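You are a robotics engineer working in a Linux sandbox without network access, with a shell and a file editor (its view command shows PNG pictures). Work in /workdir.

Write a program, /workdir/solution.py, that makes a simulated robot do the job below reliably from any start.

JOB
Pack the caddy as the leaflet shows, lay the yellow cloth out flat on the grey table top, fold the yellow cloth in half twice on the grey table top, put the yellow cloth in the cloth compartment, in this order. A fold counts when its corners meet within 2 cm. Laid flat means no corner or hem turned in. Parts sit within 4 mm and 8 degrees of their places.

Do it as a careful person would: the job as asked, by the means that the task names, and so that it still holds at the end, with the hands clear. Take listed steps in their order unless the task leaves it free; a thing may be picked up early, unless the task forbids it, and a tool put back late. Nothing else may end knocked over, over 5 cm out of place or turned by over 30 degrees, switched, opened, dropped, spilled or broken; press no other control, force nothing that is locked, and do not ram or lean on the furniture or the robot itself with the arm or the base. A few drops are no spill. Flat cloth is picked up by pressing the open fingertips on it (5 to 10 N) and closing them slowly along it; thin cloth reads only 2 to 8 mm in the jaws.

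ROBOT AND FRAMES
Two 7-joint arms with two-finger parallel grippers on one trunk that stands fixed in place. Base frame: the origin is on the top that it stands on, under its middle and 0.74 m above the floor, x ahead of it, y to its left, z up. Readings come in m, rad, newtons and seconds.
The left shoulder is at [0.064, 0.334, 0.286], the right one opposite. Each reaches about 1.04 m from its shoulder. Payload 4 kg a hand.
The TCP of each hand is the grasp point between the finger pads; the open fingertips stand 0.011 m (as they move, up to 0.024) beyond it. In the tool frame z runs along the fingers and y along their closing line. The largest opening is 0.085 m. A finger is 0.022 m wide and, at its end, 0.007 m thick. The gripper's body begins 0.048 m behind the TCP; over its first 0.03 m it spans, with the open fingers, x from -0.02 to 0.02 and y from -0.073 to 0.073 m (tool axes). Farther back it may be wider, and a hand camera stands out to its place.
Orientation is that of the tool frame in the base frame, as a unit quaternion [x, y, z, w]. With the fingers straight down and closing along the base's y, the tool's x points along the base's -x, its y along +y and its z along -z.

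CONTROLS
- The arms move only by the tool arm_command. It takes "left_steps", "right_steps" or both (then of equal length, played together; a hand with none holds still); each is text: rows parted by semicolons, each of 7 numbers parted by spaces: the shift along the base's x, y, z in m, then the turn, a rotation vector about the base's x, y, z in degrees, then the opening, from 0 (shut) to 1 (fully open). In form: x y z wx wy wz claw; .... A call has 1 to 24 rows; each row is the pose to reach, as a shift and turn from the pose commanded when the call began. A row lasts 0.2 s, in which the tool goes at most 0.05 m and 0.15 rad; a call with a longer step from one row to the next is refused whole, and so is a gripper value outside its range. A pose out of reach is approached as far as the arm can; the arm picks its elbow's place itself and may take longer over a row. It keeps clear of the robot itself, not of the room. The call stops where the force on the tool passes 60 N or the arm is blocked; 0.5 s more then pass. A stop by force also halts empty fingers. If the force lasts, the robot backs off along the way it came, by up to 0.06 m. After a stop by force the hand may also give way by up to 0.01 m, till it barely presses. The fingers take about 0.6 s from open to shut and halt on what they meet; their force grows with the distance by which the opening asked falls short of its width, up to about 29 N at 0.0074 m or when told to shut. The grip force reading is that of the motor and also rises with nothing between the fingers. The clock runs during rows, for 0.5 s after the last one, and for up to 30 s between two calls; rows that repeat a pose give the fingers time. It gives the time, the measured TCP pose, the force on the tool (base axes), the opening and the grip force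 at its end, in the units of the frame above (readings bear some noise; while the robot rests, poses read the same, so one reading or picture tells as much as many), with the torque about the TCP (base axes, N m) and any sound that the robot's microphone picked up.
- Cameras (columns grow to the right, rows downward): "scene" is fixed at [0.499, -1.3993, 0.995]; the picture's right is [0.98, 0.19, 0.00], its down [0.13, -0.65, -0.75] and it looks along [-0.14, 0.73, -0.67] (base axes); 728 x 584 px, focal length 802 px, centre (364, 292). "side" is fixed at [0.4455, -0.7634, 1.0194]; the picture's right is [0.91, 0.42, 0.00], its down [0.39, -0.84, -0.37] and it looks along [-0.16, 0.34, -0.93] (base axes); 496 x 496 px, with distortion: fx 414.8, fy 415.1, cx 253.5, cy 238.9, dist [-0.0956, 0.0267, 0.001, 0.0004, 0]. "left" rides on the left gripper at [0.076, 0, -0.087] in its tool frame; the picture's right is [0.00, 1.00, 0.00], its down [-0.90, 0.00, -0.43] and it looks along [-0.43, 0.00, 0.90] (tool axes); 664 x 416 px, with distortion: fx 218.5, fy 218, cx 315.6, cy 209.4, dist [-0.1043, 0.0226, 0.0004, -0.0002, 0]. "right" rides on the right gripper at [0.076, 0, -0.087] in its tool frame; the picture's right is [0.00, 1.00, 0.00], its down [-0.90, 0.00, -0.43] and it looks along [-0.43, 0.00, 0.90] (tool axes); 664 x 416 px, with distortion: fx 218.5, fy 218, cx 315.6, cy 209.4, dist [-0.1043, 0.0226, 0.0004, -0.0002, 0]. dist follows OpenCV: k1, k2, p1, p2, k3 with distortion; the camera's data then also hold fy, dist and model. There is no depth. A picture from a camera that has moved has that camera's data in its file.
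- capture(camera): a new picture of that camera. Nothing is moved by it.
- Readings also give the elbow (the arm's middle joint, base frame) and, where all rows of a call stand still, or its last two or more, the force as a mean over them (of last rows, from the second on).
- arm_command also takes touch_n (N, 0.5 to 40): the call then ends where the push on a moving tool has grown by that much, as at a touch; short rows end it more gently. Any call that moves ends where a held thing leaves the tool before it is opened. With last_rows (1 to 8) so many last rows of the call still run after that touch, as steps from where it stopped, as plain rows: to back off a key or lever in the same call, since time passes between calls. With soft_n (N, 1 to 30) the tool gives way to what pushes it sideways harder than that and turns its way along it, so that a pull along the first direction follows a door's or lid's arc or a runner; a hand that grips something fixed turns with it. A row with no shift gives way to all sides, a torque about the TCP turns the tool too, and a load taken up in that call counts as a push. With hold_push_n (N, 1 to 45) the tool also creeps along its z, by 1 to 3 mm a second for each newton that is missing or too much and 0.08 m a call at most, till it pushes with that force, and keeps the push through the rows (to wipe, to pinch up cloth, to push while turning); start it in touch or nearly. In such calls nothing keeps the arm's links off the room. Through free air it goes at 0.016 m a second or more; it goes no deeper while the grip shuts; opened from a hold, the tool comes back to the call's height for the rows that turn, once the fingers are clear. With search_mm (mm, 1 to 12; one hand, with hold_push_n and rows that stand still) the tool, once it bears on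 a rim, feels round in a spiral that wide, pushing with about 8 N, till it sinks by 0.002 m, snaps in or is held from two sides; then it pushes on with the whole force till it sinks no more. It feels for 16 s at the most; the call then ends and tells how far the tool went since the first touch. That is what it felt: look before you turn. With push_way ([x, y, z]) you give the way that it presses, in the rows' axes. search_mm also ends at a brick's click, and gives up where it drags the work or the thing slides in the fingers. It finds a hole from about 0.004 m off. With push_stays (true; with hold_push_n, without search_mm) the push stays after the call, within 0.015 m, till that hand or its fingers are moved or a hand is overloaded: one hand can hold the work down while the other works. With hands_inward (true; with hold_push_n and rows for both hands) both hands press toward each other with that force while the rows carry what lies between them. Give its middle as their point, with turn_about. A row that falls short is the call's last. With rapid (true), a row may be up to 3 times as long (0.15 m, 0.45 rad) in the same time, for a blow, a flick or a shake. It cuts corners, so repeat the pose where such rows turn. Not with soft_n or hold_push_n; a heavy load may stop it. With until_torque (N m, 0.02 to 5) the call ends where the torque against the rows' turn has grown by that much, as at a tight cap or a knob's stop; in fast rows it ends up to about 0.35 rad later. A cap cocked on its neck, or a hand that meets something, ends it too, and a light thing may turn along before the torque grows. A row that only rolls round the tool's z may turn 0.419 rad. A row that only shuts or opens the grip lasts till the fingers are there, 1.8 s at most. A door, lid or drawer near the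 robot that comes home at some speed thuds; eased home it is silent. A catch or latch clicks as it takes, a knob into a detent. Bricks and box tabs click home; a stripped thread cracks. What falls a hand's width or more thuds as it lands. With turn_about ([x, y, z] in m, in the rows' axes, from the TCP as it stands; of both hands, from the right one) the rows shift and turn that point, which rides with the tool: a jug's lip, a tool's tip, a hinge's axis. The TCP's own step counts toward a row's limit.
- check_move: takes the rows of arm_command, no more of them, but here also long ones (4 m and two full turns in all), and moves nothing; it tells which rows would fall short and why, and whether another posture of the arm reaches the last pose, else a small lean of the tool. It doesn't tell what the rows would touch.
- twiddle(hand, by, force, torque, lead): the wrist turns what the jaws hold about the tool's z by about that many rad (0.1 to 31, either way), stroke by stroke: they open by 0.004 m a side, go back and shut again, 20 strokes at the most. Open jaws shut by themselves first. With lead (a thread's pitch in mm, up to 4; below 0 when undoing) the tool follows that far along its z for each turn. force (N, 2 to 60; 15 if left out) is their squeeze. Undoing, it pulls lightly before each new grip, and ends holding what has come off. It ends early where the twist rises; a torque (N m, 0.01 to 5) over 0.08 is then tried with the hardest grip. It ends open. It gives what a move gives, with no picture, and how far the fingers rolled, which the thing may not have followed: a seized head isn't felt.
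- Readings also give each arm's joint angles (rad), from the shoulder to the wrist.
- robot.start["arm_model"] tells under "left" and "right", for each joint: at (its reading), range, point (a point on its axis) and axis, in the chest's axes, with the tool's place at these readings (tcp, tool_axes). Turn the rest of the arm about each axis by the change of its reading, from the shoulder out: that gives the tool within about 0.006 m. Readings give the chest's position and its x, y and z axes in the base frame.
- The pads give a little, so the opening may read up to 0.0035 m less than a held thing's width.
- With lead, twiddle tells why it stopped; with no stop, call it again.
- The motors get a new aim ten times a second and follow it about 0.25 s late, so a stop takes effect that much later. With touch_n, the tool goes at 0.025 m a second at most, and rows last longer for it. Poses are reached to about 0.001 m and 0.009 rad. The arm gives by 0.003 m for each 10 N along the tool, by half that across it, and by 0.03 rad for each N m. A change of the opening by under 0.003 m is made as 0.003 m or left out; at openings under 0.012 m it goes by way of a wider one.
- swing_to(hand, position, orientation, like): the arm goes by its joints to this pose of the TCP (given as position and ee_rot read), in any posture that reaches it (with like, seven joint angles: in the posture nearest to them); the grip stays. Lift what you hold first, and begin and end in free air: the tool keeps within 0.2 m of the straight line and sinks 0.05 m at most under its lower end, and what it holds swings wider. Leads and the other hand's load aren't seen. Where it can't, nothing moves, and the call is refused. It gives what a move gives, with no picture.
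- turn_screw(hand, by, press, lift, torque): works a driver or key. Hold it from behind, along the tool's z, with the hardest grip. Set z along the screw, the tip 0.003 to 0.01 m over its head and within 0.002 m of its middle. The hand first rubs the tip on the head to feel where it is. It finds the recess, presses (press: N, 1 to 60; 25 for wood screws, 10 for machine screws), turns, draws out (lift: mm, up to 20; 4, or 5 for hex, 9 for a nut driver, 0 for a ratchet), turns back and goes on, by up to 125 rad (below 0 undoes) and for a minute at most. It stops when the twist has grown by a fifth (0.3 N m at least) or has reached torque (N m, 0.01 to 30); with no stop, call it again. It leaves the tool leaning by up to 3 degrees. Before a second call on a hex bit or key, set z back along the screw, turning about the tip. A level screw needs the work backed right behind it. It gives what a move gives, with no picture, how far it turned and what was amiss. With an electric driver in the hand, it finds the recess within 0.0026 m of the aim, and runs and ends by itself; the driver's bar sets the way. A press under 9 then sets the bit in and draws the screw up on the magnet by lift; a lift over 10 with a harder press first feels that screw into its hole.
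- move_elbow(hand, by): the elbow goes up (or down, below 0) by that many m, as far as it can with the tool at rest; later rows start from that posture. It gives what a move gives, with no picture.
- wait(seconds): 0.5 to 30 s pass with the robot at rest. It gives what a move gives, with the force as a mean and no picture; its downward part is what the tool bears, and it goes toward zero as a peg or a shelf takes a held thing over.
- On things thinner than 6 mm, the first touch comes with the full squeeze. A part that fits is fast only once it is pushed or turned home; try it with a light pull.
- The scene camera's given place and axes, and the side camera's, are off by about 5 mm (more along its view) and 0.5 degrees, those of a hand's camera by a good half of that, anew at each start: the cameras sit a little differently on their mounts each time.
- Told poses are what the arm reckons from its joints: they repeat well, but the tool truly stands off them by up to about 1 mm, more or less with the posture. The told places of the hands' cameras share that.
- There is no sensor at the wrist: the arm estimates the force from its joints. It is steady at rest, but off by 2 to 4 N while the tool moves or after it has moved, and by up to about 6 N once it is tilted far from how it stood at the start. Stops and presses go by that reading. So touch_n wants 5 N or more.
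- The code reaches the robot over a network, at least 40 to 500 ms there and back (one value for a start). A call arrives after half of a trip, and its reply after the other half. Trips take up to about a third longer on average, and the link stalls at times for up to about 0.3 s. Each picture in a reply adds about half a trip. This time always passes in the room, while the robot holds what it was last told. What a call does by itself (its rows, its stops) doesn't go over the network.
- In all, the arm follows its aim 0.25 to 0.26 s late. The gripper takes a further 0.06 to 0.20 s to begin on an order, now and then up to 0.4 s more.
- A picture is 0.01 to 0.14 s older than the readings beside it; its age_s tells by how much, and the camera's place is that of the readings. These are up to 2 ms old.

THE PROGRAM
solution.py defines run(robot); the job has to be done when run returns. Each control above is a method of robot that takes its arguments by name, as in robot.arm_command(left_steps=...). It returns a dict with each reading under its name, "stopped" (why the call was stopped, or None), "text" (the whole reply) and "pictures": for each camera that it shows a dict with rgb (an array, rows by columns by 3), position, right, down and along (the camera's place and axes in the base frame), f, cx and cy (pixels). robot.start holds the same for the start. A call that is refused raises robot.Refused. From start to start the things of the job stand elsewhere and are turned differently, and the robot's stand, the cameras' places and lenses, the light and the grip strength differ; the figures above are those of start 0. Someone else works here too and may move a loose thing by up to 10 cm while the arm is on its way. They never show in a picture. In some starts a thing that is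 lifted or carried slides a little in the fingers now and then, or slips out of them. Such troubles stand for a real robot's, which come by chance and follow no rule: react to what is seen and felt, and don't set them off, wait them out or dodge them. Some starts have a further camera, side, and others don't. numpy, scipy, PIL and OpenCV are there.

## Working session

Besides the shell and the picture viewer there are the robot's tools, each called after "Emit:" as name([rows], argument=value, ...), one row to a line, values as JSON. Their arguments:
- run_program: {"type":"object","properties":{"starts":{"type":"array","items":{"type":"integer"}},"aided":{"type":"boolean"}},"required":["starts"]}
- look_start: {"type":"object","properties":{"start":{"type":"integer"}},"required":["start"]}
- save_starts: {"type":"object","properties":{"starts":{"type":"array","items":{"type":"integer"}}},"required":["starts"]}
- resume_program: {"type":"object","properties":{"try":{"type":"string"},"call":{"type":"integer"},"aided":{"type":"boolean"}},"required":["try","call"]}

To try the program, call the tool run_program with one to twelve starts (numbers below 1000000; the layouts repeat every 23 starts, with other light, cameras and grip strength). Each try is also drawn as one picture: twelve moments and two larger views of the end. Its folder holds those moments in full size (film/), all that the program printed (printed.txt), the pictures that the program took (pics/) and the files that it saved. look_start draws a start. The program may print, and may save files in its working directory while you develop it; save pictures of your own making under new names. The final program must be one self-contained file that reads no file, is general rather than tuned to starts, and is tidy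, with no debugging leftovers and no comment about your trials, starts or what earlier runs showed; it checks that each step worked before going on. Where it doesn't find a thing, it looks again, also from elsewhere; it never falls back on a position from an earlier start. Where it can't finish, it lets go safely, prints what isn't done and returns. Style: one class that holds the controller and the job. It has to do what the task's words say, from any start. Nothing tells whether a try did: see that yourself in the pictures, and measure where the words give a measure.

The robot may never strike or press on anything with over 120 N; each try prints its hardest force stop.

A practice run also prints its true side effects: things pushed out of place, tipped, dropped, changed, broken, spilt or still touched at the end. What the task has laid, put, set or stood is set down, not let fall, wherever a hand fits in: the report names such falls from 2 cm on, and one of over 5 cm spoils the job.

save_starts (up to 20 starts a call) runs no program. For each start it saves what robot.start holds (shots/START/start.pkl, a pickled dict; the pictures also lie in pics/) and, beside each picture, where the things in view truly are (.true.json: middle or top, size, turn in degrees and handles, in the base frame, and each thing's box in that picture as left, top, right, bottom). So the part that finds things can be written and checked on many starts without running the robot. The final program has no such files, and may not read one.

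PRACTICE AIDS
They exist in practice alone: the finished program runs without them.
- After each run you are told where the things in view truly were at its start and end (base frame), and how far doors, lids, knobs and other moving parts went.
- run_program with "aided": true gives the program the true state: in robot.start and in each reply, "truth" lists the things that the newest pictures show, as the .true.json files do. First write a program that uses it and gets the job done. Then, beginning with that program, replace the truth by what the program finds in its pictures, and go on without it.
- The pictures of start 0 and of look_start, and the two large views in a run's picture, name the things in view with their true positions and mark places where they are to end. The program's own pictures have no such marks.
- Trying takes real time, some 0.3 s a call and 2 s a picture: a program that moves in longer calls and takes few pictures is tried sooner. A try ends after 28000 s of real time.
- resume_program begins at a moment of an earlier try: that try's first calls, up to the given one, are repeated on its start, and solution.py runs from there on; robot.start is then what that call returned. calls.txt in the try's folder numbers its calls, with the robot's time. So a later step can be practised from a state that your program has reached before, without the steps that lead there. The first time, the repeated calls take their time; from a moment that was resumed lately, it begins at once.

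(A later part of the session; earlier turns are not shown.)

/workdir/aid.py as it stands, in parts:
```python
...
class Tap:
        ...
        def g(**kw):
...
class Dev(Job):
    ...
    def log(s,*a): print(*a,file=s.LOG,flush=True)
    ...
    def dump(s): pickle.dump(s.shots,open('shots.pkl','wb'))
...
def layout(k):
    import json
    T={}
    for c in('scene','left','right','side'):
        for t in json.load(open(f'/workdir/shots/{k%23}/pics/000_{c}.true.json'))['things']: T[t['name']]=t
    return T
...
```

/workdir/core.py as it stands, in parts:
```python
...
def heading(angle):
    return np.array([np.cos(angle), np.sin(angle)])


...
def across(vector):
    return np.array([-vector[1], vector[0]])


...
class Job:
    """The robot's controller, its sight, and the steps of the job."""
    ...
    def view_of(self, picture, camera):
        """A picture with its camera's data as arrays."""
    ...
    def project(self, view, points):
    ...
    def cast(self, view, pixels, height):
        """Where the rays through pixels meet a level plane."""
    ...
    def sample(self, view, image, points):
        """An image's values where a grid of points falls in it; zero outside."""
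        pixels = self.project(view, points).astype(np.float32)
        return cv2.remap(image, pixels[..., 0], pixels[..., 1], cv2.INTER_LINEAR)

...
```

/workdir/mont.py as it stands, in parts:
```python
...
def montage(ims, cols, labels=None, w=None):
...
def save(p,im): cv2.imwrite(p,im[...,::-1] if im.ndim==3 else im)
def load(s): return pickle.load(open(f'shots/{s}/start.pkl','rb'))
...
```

View /workdir/v/a.png

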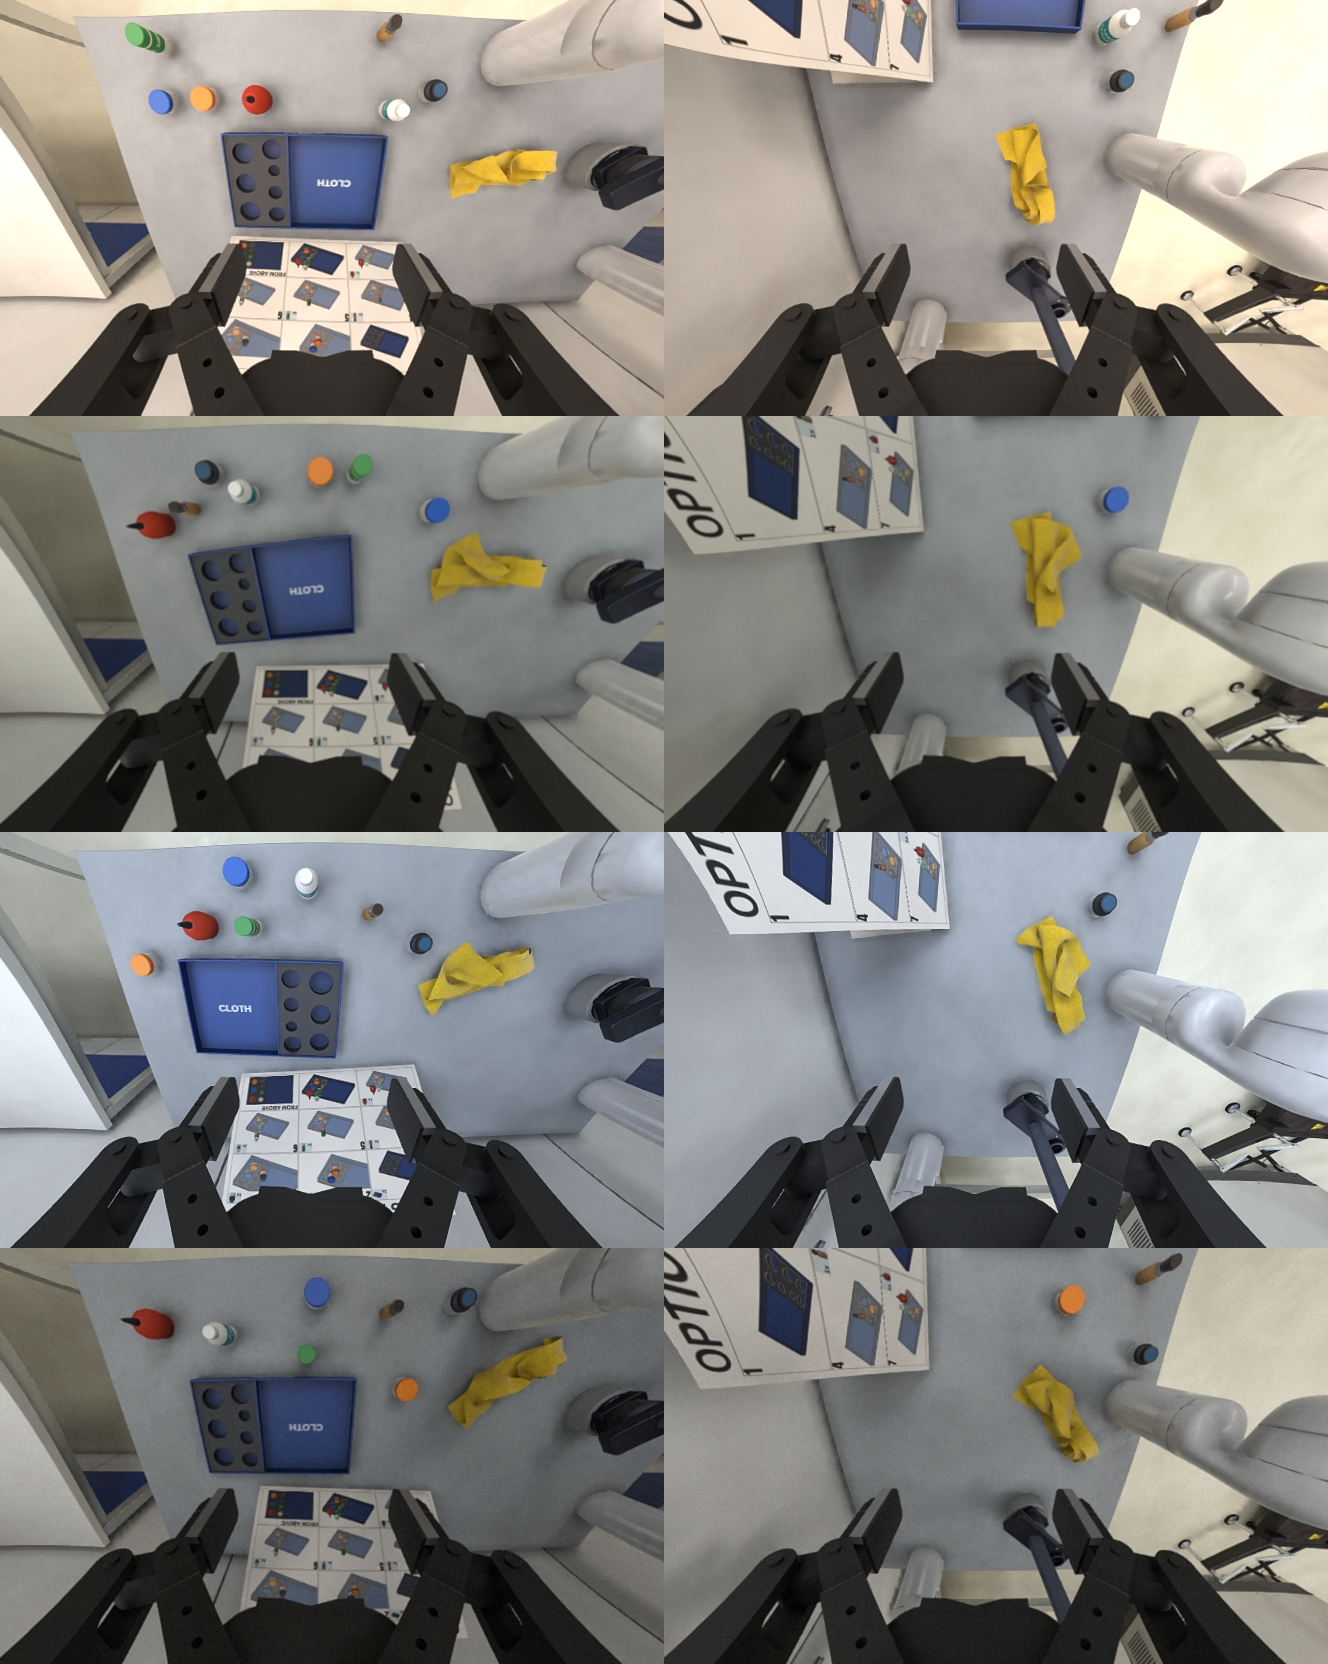

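View /workdir/v/b.png

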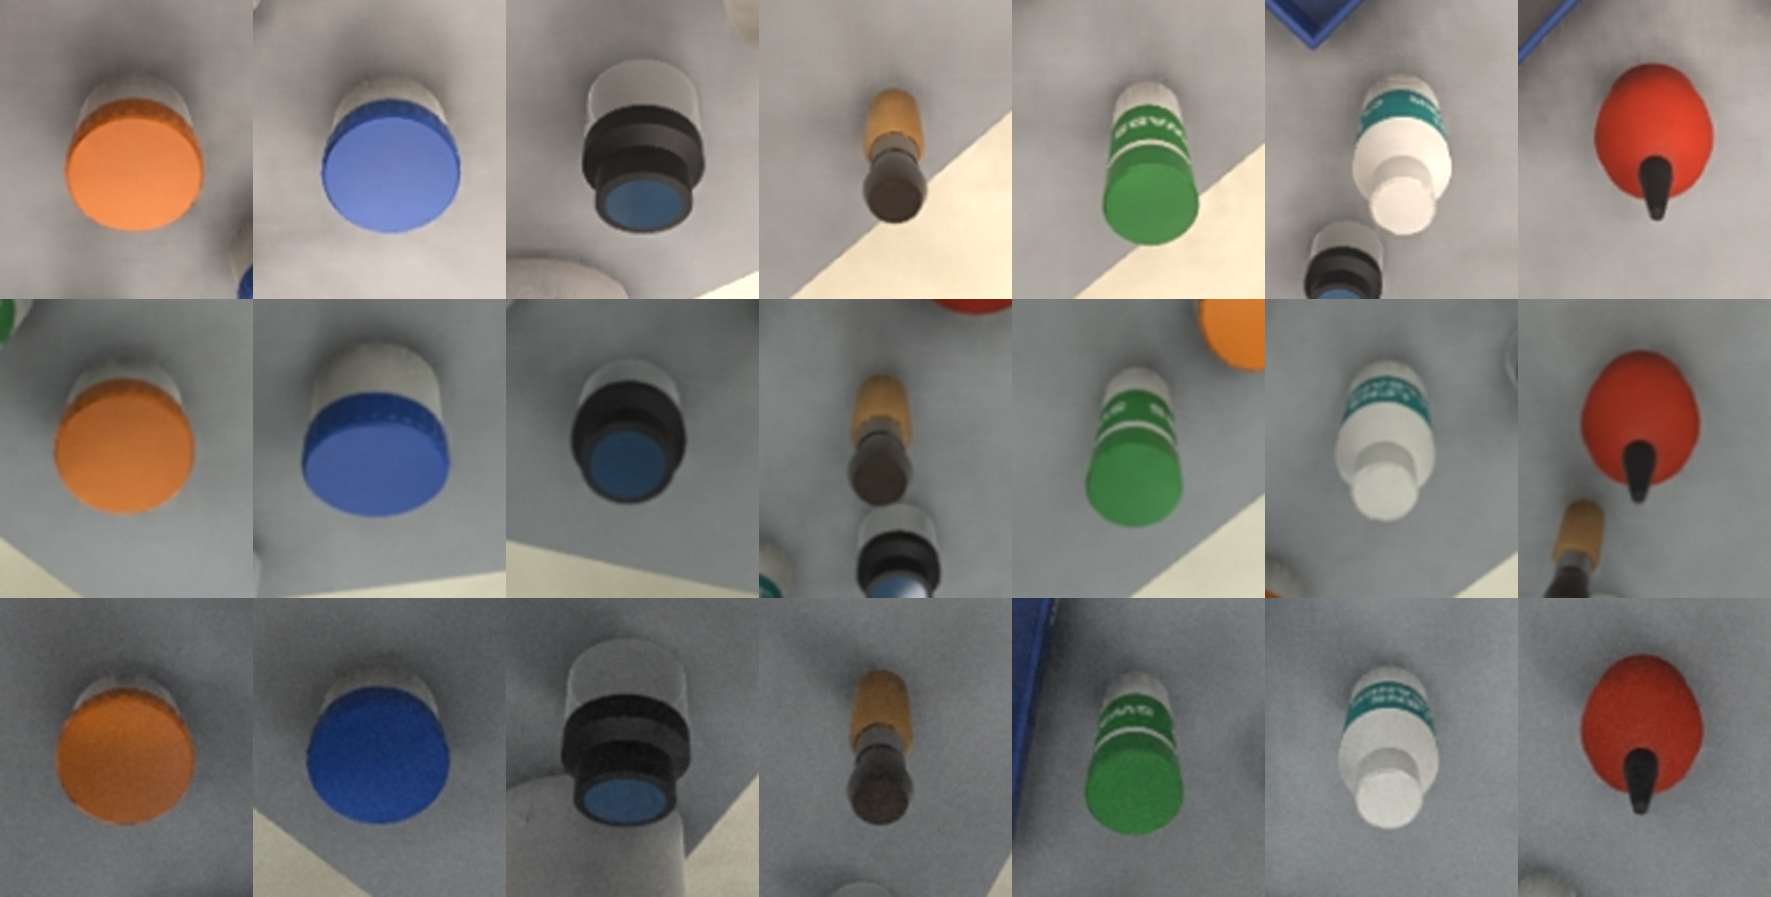

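```bash
cd /workdir && cat > off.py <<'E'
"""offline helpers"""
import pickle,glob,sys,time
from core import *
import core
from mont import montage,save
np.set_printoptions(precision=4,suppress=True,linewidth=200)
class Fake:
    def __init__(s,k): s.start=pickle.load(open(f'/workdir/shots/{k%23}/start.pkl','rb'))
def job(k=0): return Job(Fake(k))
def shots(run): return pickle.load(open(glob.glob(f'/workdir/runs/{run}')[0]+'/shots.pkl','rb'))
def tr(s): return {a['name']:a for a in s['truth'] or []}
from aid import layout
E
cat > t2.py <<'E'
from off import *
H=np.array([[.0598,.066,.0177],[.0598,.0165,.0148],[.0598,-.030,.0118],[.062,-.071,.019],[.117,.060,.0226],[.119,-.003,.0206],[.119,-.063,.0206]])
A=np.linspace(0,2*np.pi,36,endpoint=False); D=heading(A).T
def world(c,p): return c[:2]+p@np.array([heading(c[2]),across(heading(c[2]))])
def rims(j,v,c,H,z,reach):
    img=cv2.GaussianBlur(np.log(v['rgb'].astype(np.float32)+12),(0,0),0.7)
    R=np.arange(-reach,reach+1e-5,0.0002)
    out=[]
    for k,h in enumerate(H):
        P=world(c,h[:2]+D[:,None]*(h[2]+R)[None,:,None]); P=np.dstack([P,np.full(P.shape[:2],z)])
        pr=j.sample(v,img,P); g=np.linalg.norm(ndimage.gaussian_filter1d(pr,2,1,order=1),axis=2)
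        for a in range(len(A)):
            gg=g[a]; pk=np.flatnonzero((gg[1:-1]>gg[:-2])&(gg[1:-1]>=gg[2:])&(gg[1:-1]>0.45*gg.max()))+1
            if not len(pk): continue
            i=pk[-1]; o=0.5*(gg[i-1]-gg[i+1])/(gg[i-1]-2*gg[i]+gg[i+1])
            out.append((k,*j.project(v,P[a,i]+o*(P[a,i+1]-P[a,i]))))
    return np.array(out)
def shift(j,v,c,z):
    img=np.log(v['rgb'].astype(np.float32)+12)
    best=None
    ring=lambda d:np.concatenate([h[:2]+D*(h[2]+d) for h in H])
    for dx in np.arange(-.008,.0081,.001):
        for dy in np.arange(-.008,.0081,.001):
            cc=c+[dx,dy,0]; s=[j.sample(v,img,np.c_[world(cc,ring(d)),np.full(252,z)][None])[0] for d in(-.0012,.0012)]
            sc=np.minimum(np.linalg.norm(s[0]-s[1],axis=1),.4).mean()
            if best is None or sc>best[0]: best=sc,cc
    return best[1]
data=[]
j=job()
for k in range(12):
    S=[s for s in shots(f'023_start{k}') if s['tag'].startswith('caddy')]; t=layout(k)['optics caddy']; c=np.array([*t['centre'][:2],np.radians(t['yaw'])])
    V=[j.view_of(s['pic'],'right') for s in S]
    j.mount['right']=np.zeros(6)
    data.append([c,V,[rims(j,v,shift(j,v,c,.024),H,.024,.0025) for v in V],c.copy()])
def res1(x,V,E,H,z):
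    j.mount['right']=x[3:]; r=[]
    for v,e in zip(V,E):
        k=e[:,0].astype(int); r.append((np.linalg.norm(j.cast(v,e[:,1:],z)-world(x[:3],H[k,:2]),axis=1)-H[k,2])*1000)
    return np.concatenate(r)
X=[np.r_[d[0],np.zeros(6)] for d in data]; z=.024
from scipy import sparse
for it in range(2):
    def res(p):
        HH=p[:21].reshape(7,3); r=[]
        for n,d in enumerate(data):
            x=p[22+9*n:31+9*n]; r+= [res1(x,d[1],d[2],HH,p[21]),(x[:3]-d[3])/[.0006,.0006,.005],x[3:]/([.003]*3+[.005]*3)]
        return np.concatenate(r)
    sp=sparse.hstack([np.ones((sum(sum(map(len,d[2]))+9 for d in data),22)),sparse.block_diag([np.ones((sum(map(len,d[2]))+9,9)) for d in data])])
    o=optimize.least_squares(lambda p:(lambda r:r/np.sqrt(np.sqrt(1+(r/.3)**2))/.3)(res(p)),np.r_[H.ravel(),z,np.concatenate(X)],jac_sparsity=sp,x_scale='jac',max_nfev=25,tr_options=dict(atol=1e-10,btol=1e-10))
    H=o.x[:21].reshape(7,3); z=o.x[21]; X=list(o.x[22:].reshape(-1,9))
    print(H,z,np.median(abs(res(o.x))))
    for d,x in zip(data,X):
        j.mount['right']=x[3:]; d[2]=[rims(j,v,x[:3],H,z,.0016) for v in d[1]]
for d,x in zip(data,X): print((x[:3]-d[3])*[1000,1000,57.3],x[3:]*([1000]*3+[57.3]*3),np.median(abs(res1(x,d[1],d[2],H,z))))
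pickle.dump(X,open('v/mounts023.pkl','wb'))
E
time python3 t2.py
```

```text
[[ 0.06   0.067  0.018]
 [ 0.06   0.017  0.015]
 [ 0.06  -0.03   0.012]
 [ 0.062 -0.071  0.019]
 [ 0.118  0.061  0.022]
 [ 0.12  -0.002  0.021]
 [ 0.12  -0.063  0.02 ]] 0.025567232139123635 0.12393803213531923
[[ 0.06   0.067  0.018]
 [ 0.06   0.017  0.015]
 [ 0.06  -0.03   0.012]
 [ 0.062 -0.071  0.019]
 [ 0.118  0.061  0.022]
 [ 0.12  -0.002  0.021]
 [ 0.12  -0.063  0.02 ]] 0.02550010537186163 0.11163622517154376
[ 0.936 -0.813  0.035] [-1.297 -0.181 -1.337 -0.33  -0.195  0.008] 0.10163905918602299
[-1.046 -0.407  0.494] [-0.574 -0.587 -1.573  0.063  0.506  0.004] 0.10608751475810976
[-0.744  1.305  0.011] [ 2.791 -2.151  0.168 -0.447  0.516 -0.218] 0.10557528436177903
[-0.122  0.092 -0.029] [ 1.046  4.197 -0.691 -0.648  0.105 -0.351] 0.11345777511598873
[-0.794 -0.092 -0.1  ] [-0.148  1.383 -3.258 -0.308  0.092 -0.001] 0.11169136166571357
[-1.728  0.76  -0.005] [ 0.71  -0.265 -0.097 -0.087  0.125 -0.359] 0.13490681052202685
[0.895 0.085 0.036] [ 0.874  1.875  2.43  -0.284  0.277 -0.461] 0.10301268994808606
[ 0.206 -0.408 -0.037] [-0.268  1.843  1.112 -0.155  0.182 -0.049] 0.09927158057687538
[-0.578  0.35  -0.033] [-5.158  1.035  7.251 -0.347 -0.004 -0.367] 0.21234600879253135
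[0.921 0.646 0.072] [ 0.975  1.531  2.8   -0.193 -0.118 -0.111] 0.15963363647455292
[0.121 0.202 0.027] [ 1.625 -0.453  0.893 -0.25   0.39  -0.44 ] 0.09843401312829674
[-0.696 -1.058 -0.19 ] [ 0.245  3.726 -2.344  0.043  0.435  0.001] 0.1021697700024065
real	0m16.882s
user	0m23.043s
sys	0m0.136s
```

```bash
cd /workdir && sed -i 's/^from aid import layout/from aid import layout\nnp.set_printoptions(precision=4,suppress=True,linewidth=200)/' off.py && cat >> t2.py <<'E'
for d,x in zip(data,X):
    j.mount['right']=x[3:]
    print([round(float(np.median(abs(res1(x,[v],[e],H,z)))),2) for v,e in zip(d[1],d[2])])
E
python3 t2.py | sed -n '8,14p;27,40p'; cat > t3.py <<'E'
from off import *
j=job()
def uv(u,v): return np.stack([u+v,v-u],-1)/2**.5
for k in range(12):
    S=shots(f'023_start{k}'); out=[]
    for s in S:
        if s['cam']!='right' or s['tag'] not in('over','over3','caddy45','lens brush','air blower'): continue
        v=j.view_of(s['pic'],'right')
        px=np.dstack(np.meshgrid(np.arange(4,660,6),np.arange(4,230,6))).reshape(-1,2); P=j.cast(v,px,0); u=(P[:,0]-P[:,1])/2**.5; w=(P[:,0]+P[:,1])/2**.5
        m=(u>0.1)&(u<.95)&(w>-.22)&(w<.15); c=v['rgb'][px[m,1],px[m,0]].astype(float); sat=(c.max(1)-c.min(1))/c.max(1)
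        out.append(np.median(c[sat<.25],0).astype(int).tolist())
    print(k,out)
E
python3 t3.py
```

```text
[[ 0.0602  0.0673  0.0175]
 [ 0.0602  0.0168  0.0145]
 [ 0.0602 -0.0298  0.0115]
 [ 0.0622 -0.0714  0.019 ]
 [ 0.1177  0.0614  0.0225]
 [ 0.1197 -0.002   0.0205]
 [ 0.1197 -0.0634  0.0205]] 0.02550010537186163 0.11163622517154376
[0.1, 0.1, 0.13, 0.09]
[0.08, 0.11, 0.15, 0.09]
[0.1, 0.1, 0.14, 0.1]
[0.11, 0.1, 0.15, 0.11]
[0.1, 0.1, 0.16, 0.1]
[0.14, 0.11, 0.15, 0.14]
[0.09, 0.09, 0.15, 0.09]
[0.09, 0.11, 0.12, 0.08]
[0.17, 0.25, 0.24, 0.21]
[0.22, 0.15, 0.14, 0.15]
[0.1, 0.09, 0.12, 0.09]
[0.09, 0.1, 0.16, 0.09]
0 [[181, 173, 167], [181, 174, 168], [171, 164, 159], [159, 153, 147], [160, 152, 147]]
1 [[112, 114, 112], [128, 130, 128], [105, 108, 107], [106, 109, 107], [102, 105, 104]]
2 [[149, 147, 146], [148, 146, 145], [151, 149, 149], [149, 147, 145], [130, 128, 127]]
3 [[129, 132, 130], [138, 142, 140], [122, 126, 124], [100, 102, 100], [112, 115, 113]]
4 [[160, 163, 161], [153, 157, 155], [137, 141, 140], [136, 140, 137], [176, 180, 176]]
5 [[148, 158, 171], [164, 174, 190], [144, 155, 168], [157, 168, 182], [132, 142, 154]]
6 [[104, 107, 108], [128, 131, 132], [83, 86, 87], [111, 114, 115], [123, 125, 127]]
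7 [[100, 104, 104], [107, 112, 112], [104, 108, 109], [87, 91, 90], [99, 103, 103]]
8 [[123, 130, 134], [114, 120, 123], [112, 118, 123], [123, 130, 134], [121, 128, 133]]
9 [[153, 161, 170], [158, 166, 175], [133, 142, 152], [141, 150, 158], [145, 154, 164]]
10 [[139, 148, 153], [117, 125, 128], [113, 121, 125], [131, 141, 146], [138, 149, 155]]
11 [[114, 121, 133], [120, 127, 139], [113, 120, 133], [115, 124, 136], [107, 114, 125]]
```

```bash
cd /workdir && cat > t3.py <<'E'
from off import *
j=job()
X=pickle.load(open('v/mounts023.pkl','rb'))
PROF={'orange cover glass pot':[(0,.027,.019,.019,'body'),(.027,.036,.0205,.0205,'orange')],
'blue cover glass pot':[(0,.027,.019,.019,'body'),(.027,.036,.0205,.0205,'blue')],
'magnifying loupe':[(0,.022,.0175,.0175,'glass'),(.022,.031,.0185,.0185,'black'),(.031,.044,.013,.013,'black'),(.044,.044,.0105,.0105,'lens')],
'lens brush':[(0,.04,.01,.01,'tan'),(.04,.052,.0075,.0075,'ferrule'),(.052,.066,.007,.01,'brown'),(.066,.074,.01,.007,'brown')],
'swab tube':[(0,.02,.013,.013,'white'),(.02,.055,.013,.013,'green'),(.055,.064,.013,.013,'white'),(.064,.08,.0145,.0145,'green')],
'lens cleaner bottle':[(0,.015,.016,.016,'white'),(.015,.048,.016,.016,'teal'),(.048,.06,.016,.016,'white'),(.06,.068,.016,.009,'white'),(.068,.088,.009,.009,'white')],
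'air blower':[(0,.015,.016,.022,'red'),(.015,.033,.022,.024,'red'),(.033,.05,.024,.02,'red'),(.05,.066,.02,.008,'red'),(.066,.098,.006,.002,'black')]}
C=heading(np.linspace(0,2*np.pi,24,endpoint=False)).T
def hulls(j,v,base,prof):
    out=[]
    for z0,z1,r0,r1,c in prof:
        P=np.r_[np.c_[C*r0,np.full(24,z0)],np.c_[C*r1,np.full(24,z1)]]+base
        out.append(cv2.convexHull(j.project(v,P).astype(np.float32))[:,0])
    return out
if __name__=='__main__':
  ims=[]
  for k in (3,6,8):
    j.mount['right']=X[k][3:]
    for s in shots(f'023_start{k}'):
        if s['tag'] in PROF:
            v=j.view_of(s['pic'],'right'); t=tr(s)[s['tag']]; c=j.project(v,t['centre']).astype(int)
            im=cv2.resize(v['rgb'][c[1]-50:c[1]+50,c[0]-42:c[0]+42],None,fx=3,fy=3,interpolation=cv2.INTER_CUBIC)
            for h in hulls(j,v,np.r_[t['centre'][:2],0],PROF[s['tag']]): cv2.polylines(im,[((h-c+[42.5,50.5])*3-.5).round().astype(np.int32)],True,(255,0,255),1)
            ims.append(im)
  save('v/a.png',montage(ims,7))
E
python3 t3.py
```

```text
(no output)
```

View /workdir/v/a.png

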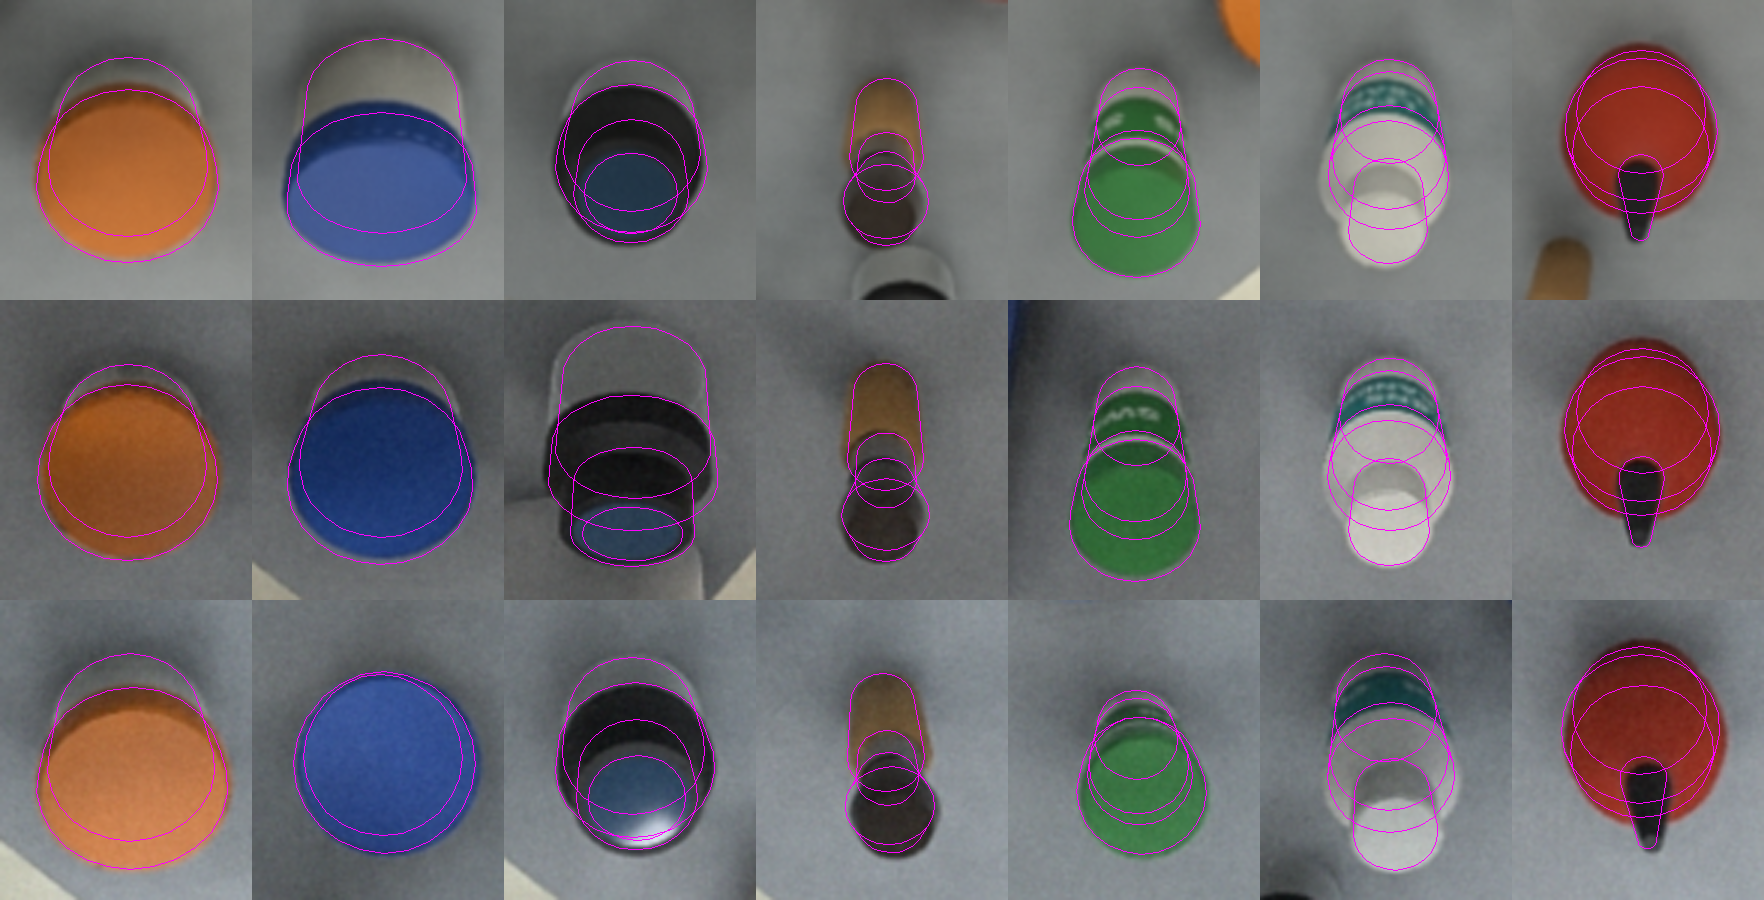

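```bash
cd /workdir && cat > t4.py <<'E'
from t3 import *
from collections import defaultdict
G=defaultdict(list)
def feats(c):
    hsv=cv2.cvtColor(c.astype(np.float32).reshape(-1,1,3),cv2.COLOR_RGB2HSV)[:,0]; hsv[:,0]=(hsv[:,0]+30)%360-30
    return hsv
for k in range(12):
    j.mount['right']=X[k][3:]
    S=shots(f'023_start{k}')
    o=[s for s in S if s['tag']=='over'][0]; c=o['pic']['rgb'][:230].reshape(-1,3).astype(float)
    v=j.view_of(o['pic'],'right'); px=np.dstack(np.meshgrid(np.arange(4,660,6),np.arange(4,230,6))).reshape(-1,2); P=j.cast(v,px,0); u=(P[:,0]-P[:,1])/2**.5; w=(P[:,0]+P[:,1])/2**.5
    m=(u>0.1)&(u<.95)&(w>-.22)&(w<.15); c=v['rgb'][px[m,1],px[m,0]].astype(float); sat=(c.max(1)-c.min(1))/c.max(1); grey=np.median(c[sat<.25],0)
    for s in S:
        if s['cam']!='right': continue
        v=j.view_of(s['pic'],'right'); img=cv2.GaussianBlur(v['rgb'].astype(np.float32),(0,0),.8)/grey.astype(np.float32)
        if s['tag'] in PROF:
            t=tr(s)[s['tag']]; L=np.zeros((416,664),np.uint8); pr=PROF[s['tag']]
            for n,h in enumerate(hulls(j,v,np.r_[t['centre'][:2],0],pr)): cv2.fillConvexPoly(L,h.round().astype(np.int32),n+1)
            for n,p in enumerate(pr):
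                m=ndimage.binary_erosion(L==n+1,iterations=2)
                if m.any(): G[s['tag'][:8]+' '+p[4]].append(feats(img[m]))
            m=ndimage.binary_dilation(L>0,iterations=14)&~ndimage.binary_dilation(L>0,iterations=4); G['around'].append(feats(img[m]))
            G['finger'].append(feats(img[330:400,100:170].reshape(-1,3)))
        if s['tag'].startswith('caddy') or s['tag']=='over':
            x=X[k]; W=lambda p:np.c_[x[:2]+np.array(p)@np.array([heading(x[2]),across(heading(x[2]))])]
            rnd=np.random.rand(100,2)
            P=W(rnd*[.03,.12]+[-.13,-.06]); f=j.sample(v,img,np.c_[P,np.full(100,.006)][None])[0]; G['caddy floor'].append(feats(f[f.sum(1)>0]) if f.any() else np.zeros((0,3)))
            P=W(rnd*[.008,.16]+[.084,-.08]); G['foam'].append(feats(j.sample(v,img,np.c_[P,np.full(100,.0255)][None])[0]))
        if s['tag']=='over3':
            t=tr(s)['yellow cloth']; f=j.sample(v,img,(np.array(t['centre'])+np.c_[np.random.rand(100,2)-.5,np.zeros(100)]*.02)[None])[0]; G['cloth'].append(feats(f))
            G['floor'].append(feats(img[20:100,580:650].reshape(-1,3)))
            l=layout(k)['leaflet']; ex=heading(np.radians(l['yaw'])); c=np.array(l['centre'][:2])-ex*.21-across(ex)*.0965; a=np.random.rand(100)*.1+.01
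            P=np.c_[c+ex*.006+np.outer(a*np.sin(LEAFLET_LEAN),across(ex)),a*np.cos(LEAFLET_LEAN)]; G['paper'].append(feats(j.sample(v,img,P[None])[0]))
for n,g in G.items():
    a=np.concatenate(g); q=np.percentile(a,[2,15,50,85,98],axis=0)
    print(f'{n:18s} H',q[:,0].round().astype(int),'S',q[:,1].round(2),'V',q[:,2].round(2))
E
python3 t4.py
```

```text
caddy floor        H [222 223 224 225 225] S [0.47 0.52 0.57 0.61 0.64] V [0.66 0.74 0.84 0.93 1.04]
foam               H [-28 -12 260 313 328] S [0.01 0.01 0.02 0.03 0.05] V [0.41 0.47 0.51 0.56 0.61]
cloth              H [43 44 45 46 47] S [0.62 0.68 0.74 0.78 0.82] V [0.79 0.91 1.2  1.4  1.6 ]
floor              H [ 28  40  42  46 147] S [0.04 0.09 0.14 0.15 0.16] V [1.41 1.47 1.64 1.92 1.99]
paper              H [29 32 34 36 38] S [0.09 0.1  0.11 0.12 0.13] V [1.16 1.22 1.34 1.55 1.64]
orange c body      H [20 24 31 42 52] S [0.03 0.06 0.08 0.18 0.39] V [0.56 0.66 0.77 0.87 0.96]
orange c orange    H [22 23 24 25 26] S [0.56 0.64 0.69 0.73 0.79] V [0.89 1.22 1.42 1.63 1.7 ]
around             H [-17  26 146 228 313] S [0.   0.   0.01 0.02 0.13] V [0.61 0.74 0.93 1.1  1.37]
finger             H [-14  21  40  80 299] S [0.01 0.03 0.09 0.16 0.26] V [0.06 0.11 0.2  0.81 1.61]
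blue cov body      H [  7  31  40 222 258] S [0.01 0.03 0.06 0.09 0.39] V [0.59 0.67 0.76 0.9  1.01]
blue cov blue      H [220 221 223 224 225] S [0.44 0.5  0.57 0.66 0.74] V [0.67 0.96 1.09 1.21 1.33]
magnifyi glass     H [ 30  44  59  94 207] S [0.01 0.01 0.03 0.04 0.05] V [0.61 0.68 0.74 0.83 0.92]
magnifyi black     H [-24   6 101 265 323] S [0.01 0.02 0.03 0.06 0.12] V [0.17 0.2  0.25 0.38 0.53]
magnifyi lens      H [209 209 210 214 220] S [0.11 0.29 0.46 0.51 0.52] V [0.53 0.6  0.73 0.82 1.19]
lens bru tan       H [29 30 31 32 33] S [0.41 0.47 0.52 0.57 0.59] V [0.48 0.65 0.8  0.95 1.13]
lens bru ferrule   H [ 8 24 28 30 35] S [0.02 0.09 0.18 0.28 0.38] V [0.48 0.57 0.64 0.72 0.85]
lens bru brown     H [14 20 24 27 33] S [0.05 0.11 0.2  0.25 0.27] V [0.29 0.33 0.4  0.48 0.66]
swab tub white     H [ 7 31 39 46 56] S [0.02 0.04 0.06 0.09 0.13] V [0.62 0.73 0.88 1.05 1.21]
swab tub green     H [109 121 124 126 129] S [0.18 0.34 0.44 0.5  0.53] V [0.51 0.69 0.89 1.03 1.15]
lens cle white     H [ 28  35  39  43 142] S [0.04 0.06 0.07 0.09 0.12] V [0.82 1.05 1.38 1.57 1.87]
lens cle teal      H [155 173 177 181 183] S [0.08 0.23 0.31 0.52 0.6 ] V [0.42 0.54 0.71 0.91 1.08]
air blow red       H [7 7 8 8 9] S [0.71 0.75 0.78 0.8  0.81] V [0.73 0.87 1.03 1.21 1.34]
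air blow black     H [-24  -7   6 260 323] S [0.02 0.05 0.09 0.35 0.64] V [0.2  0.23 0.26 0.38 0.72]
```

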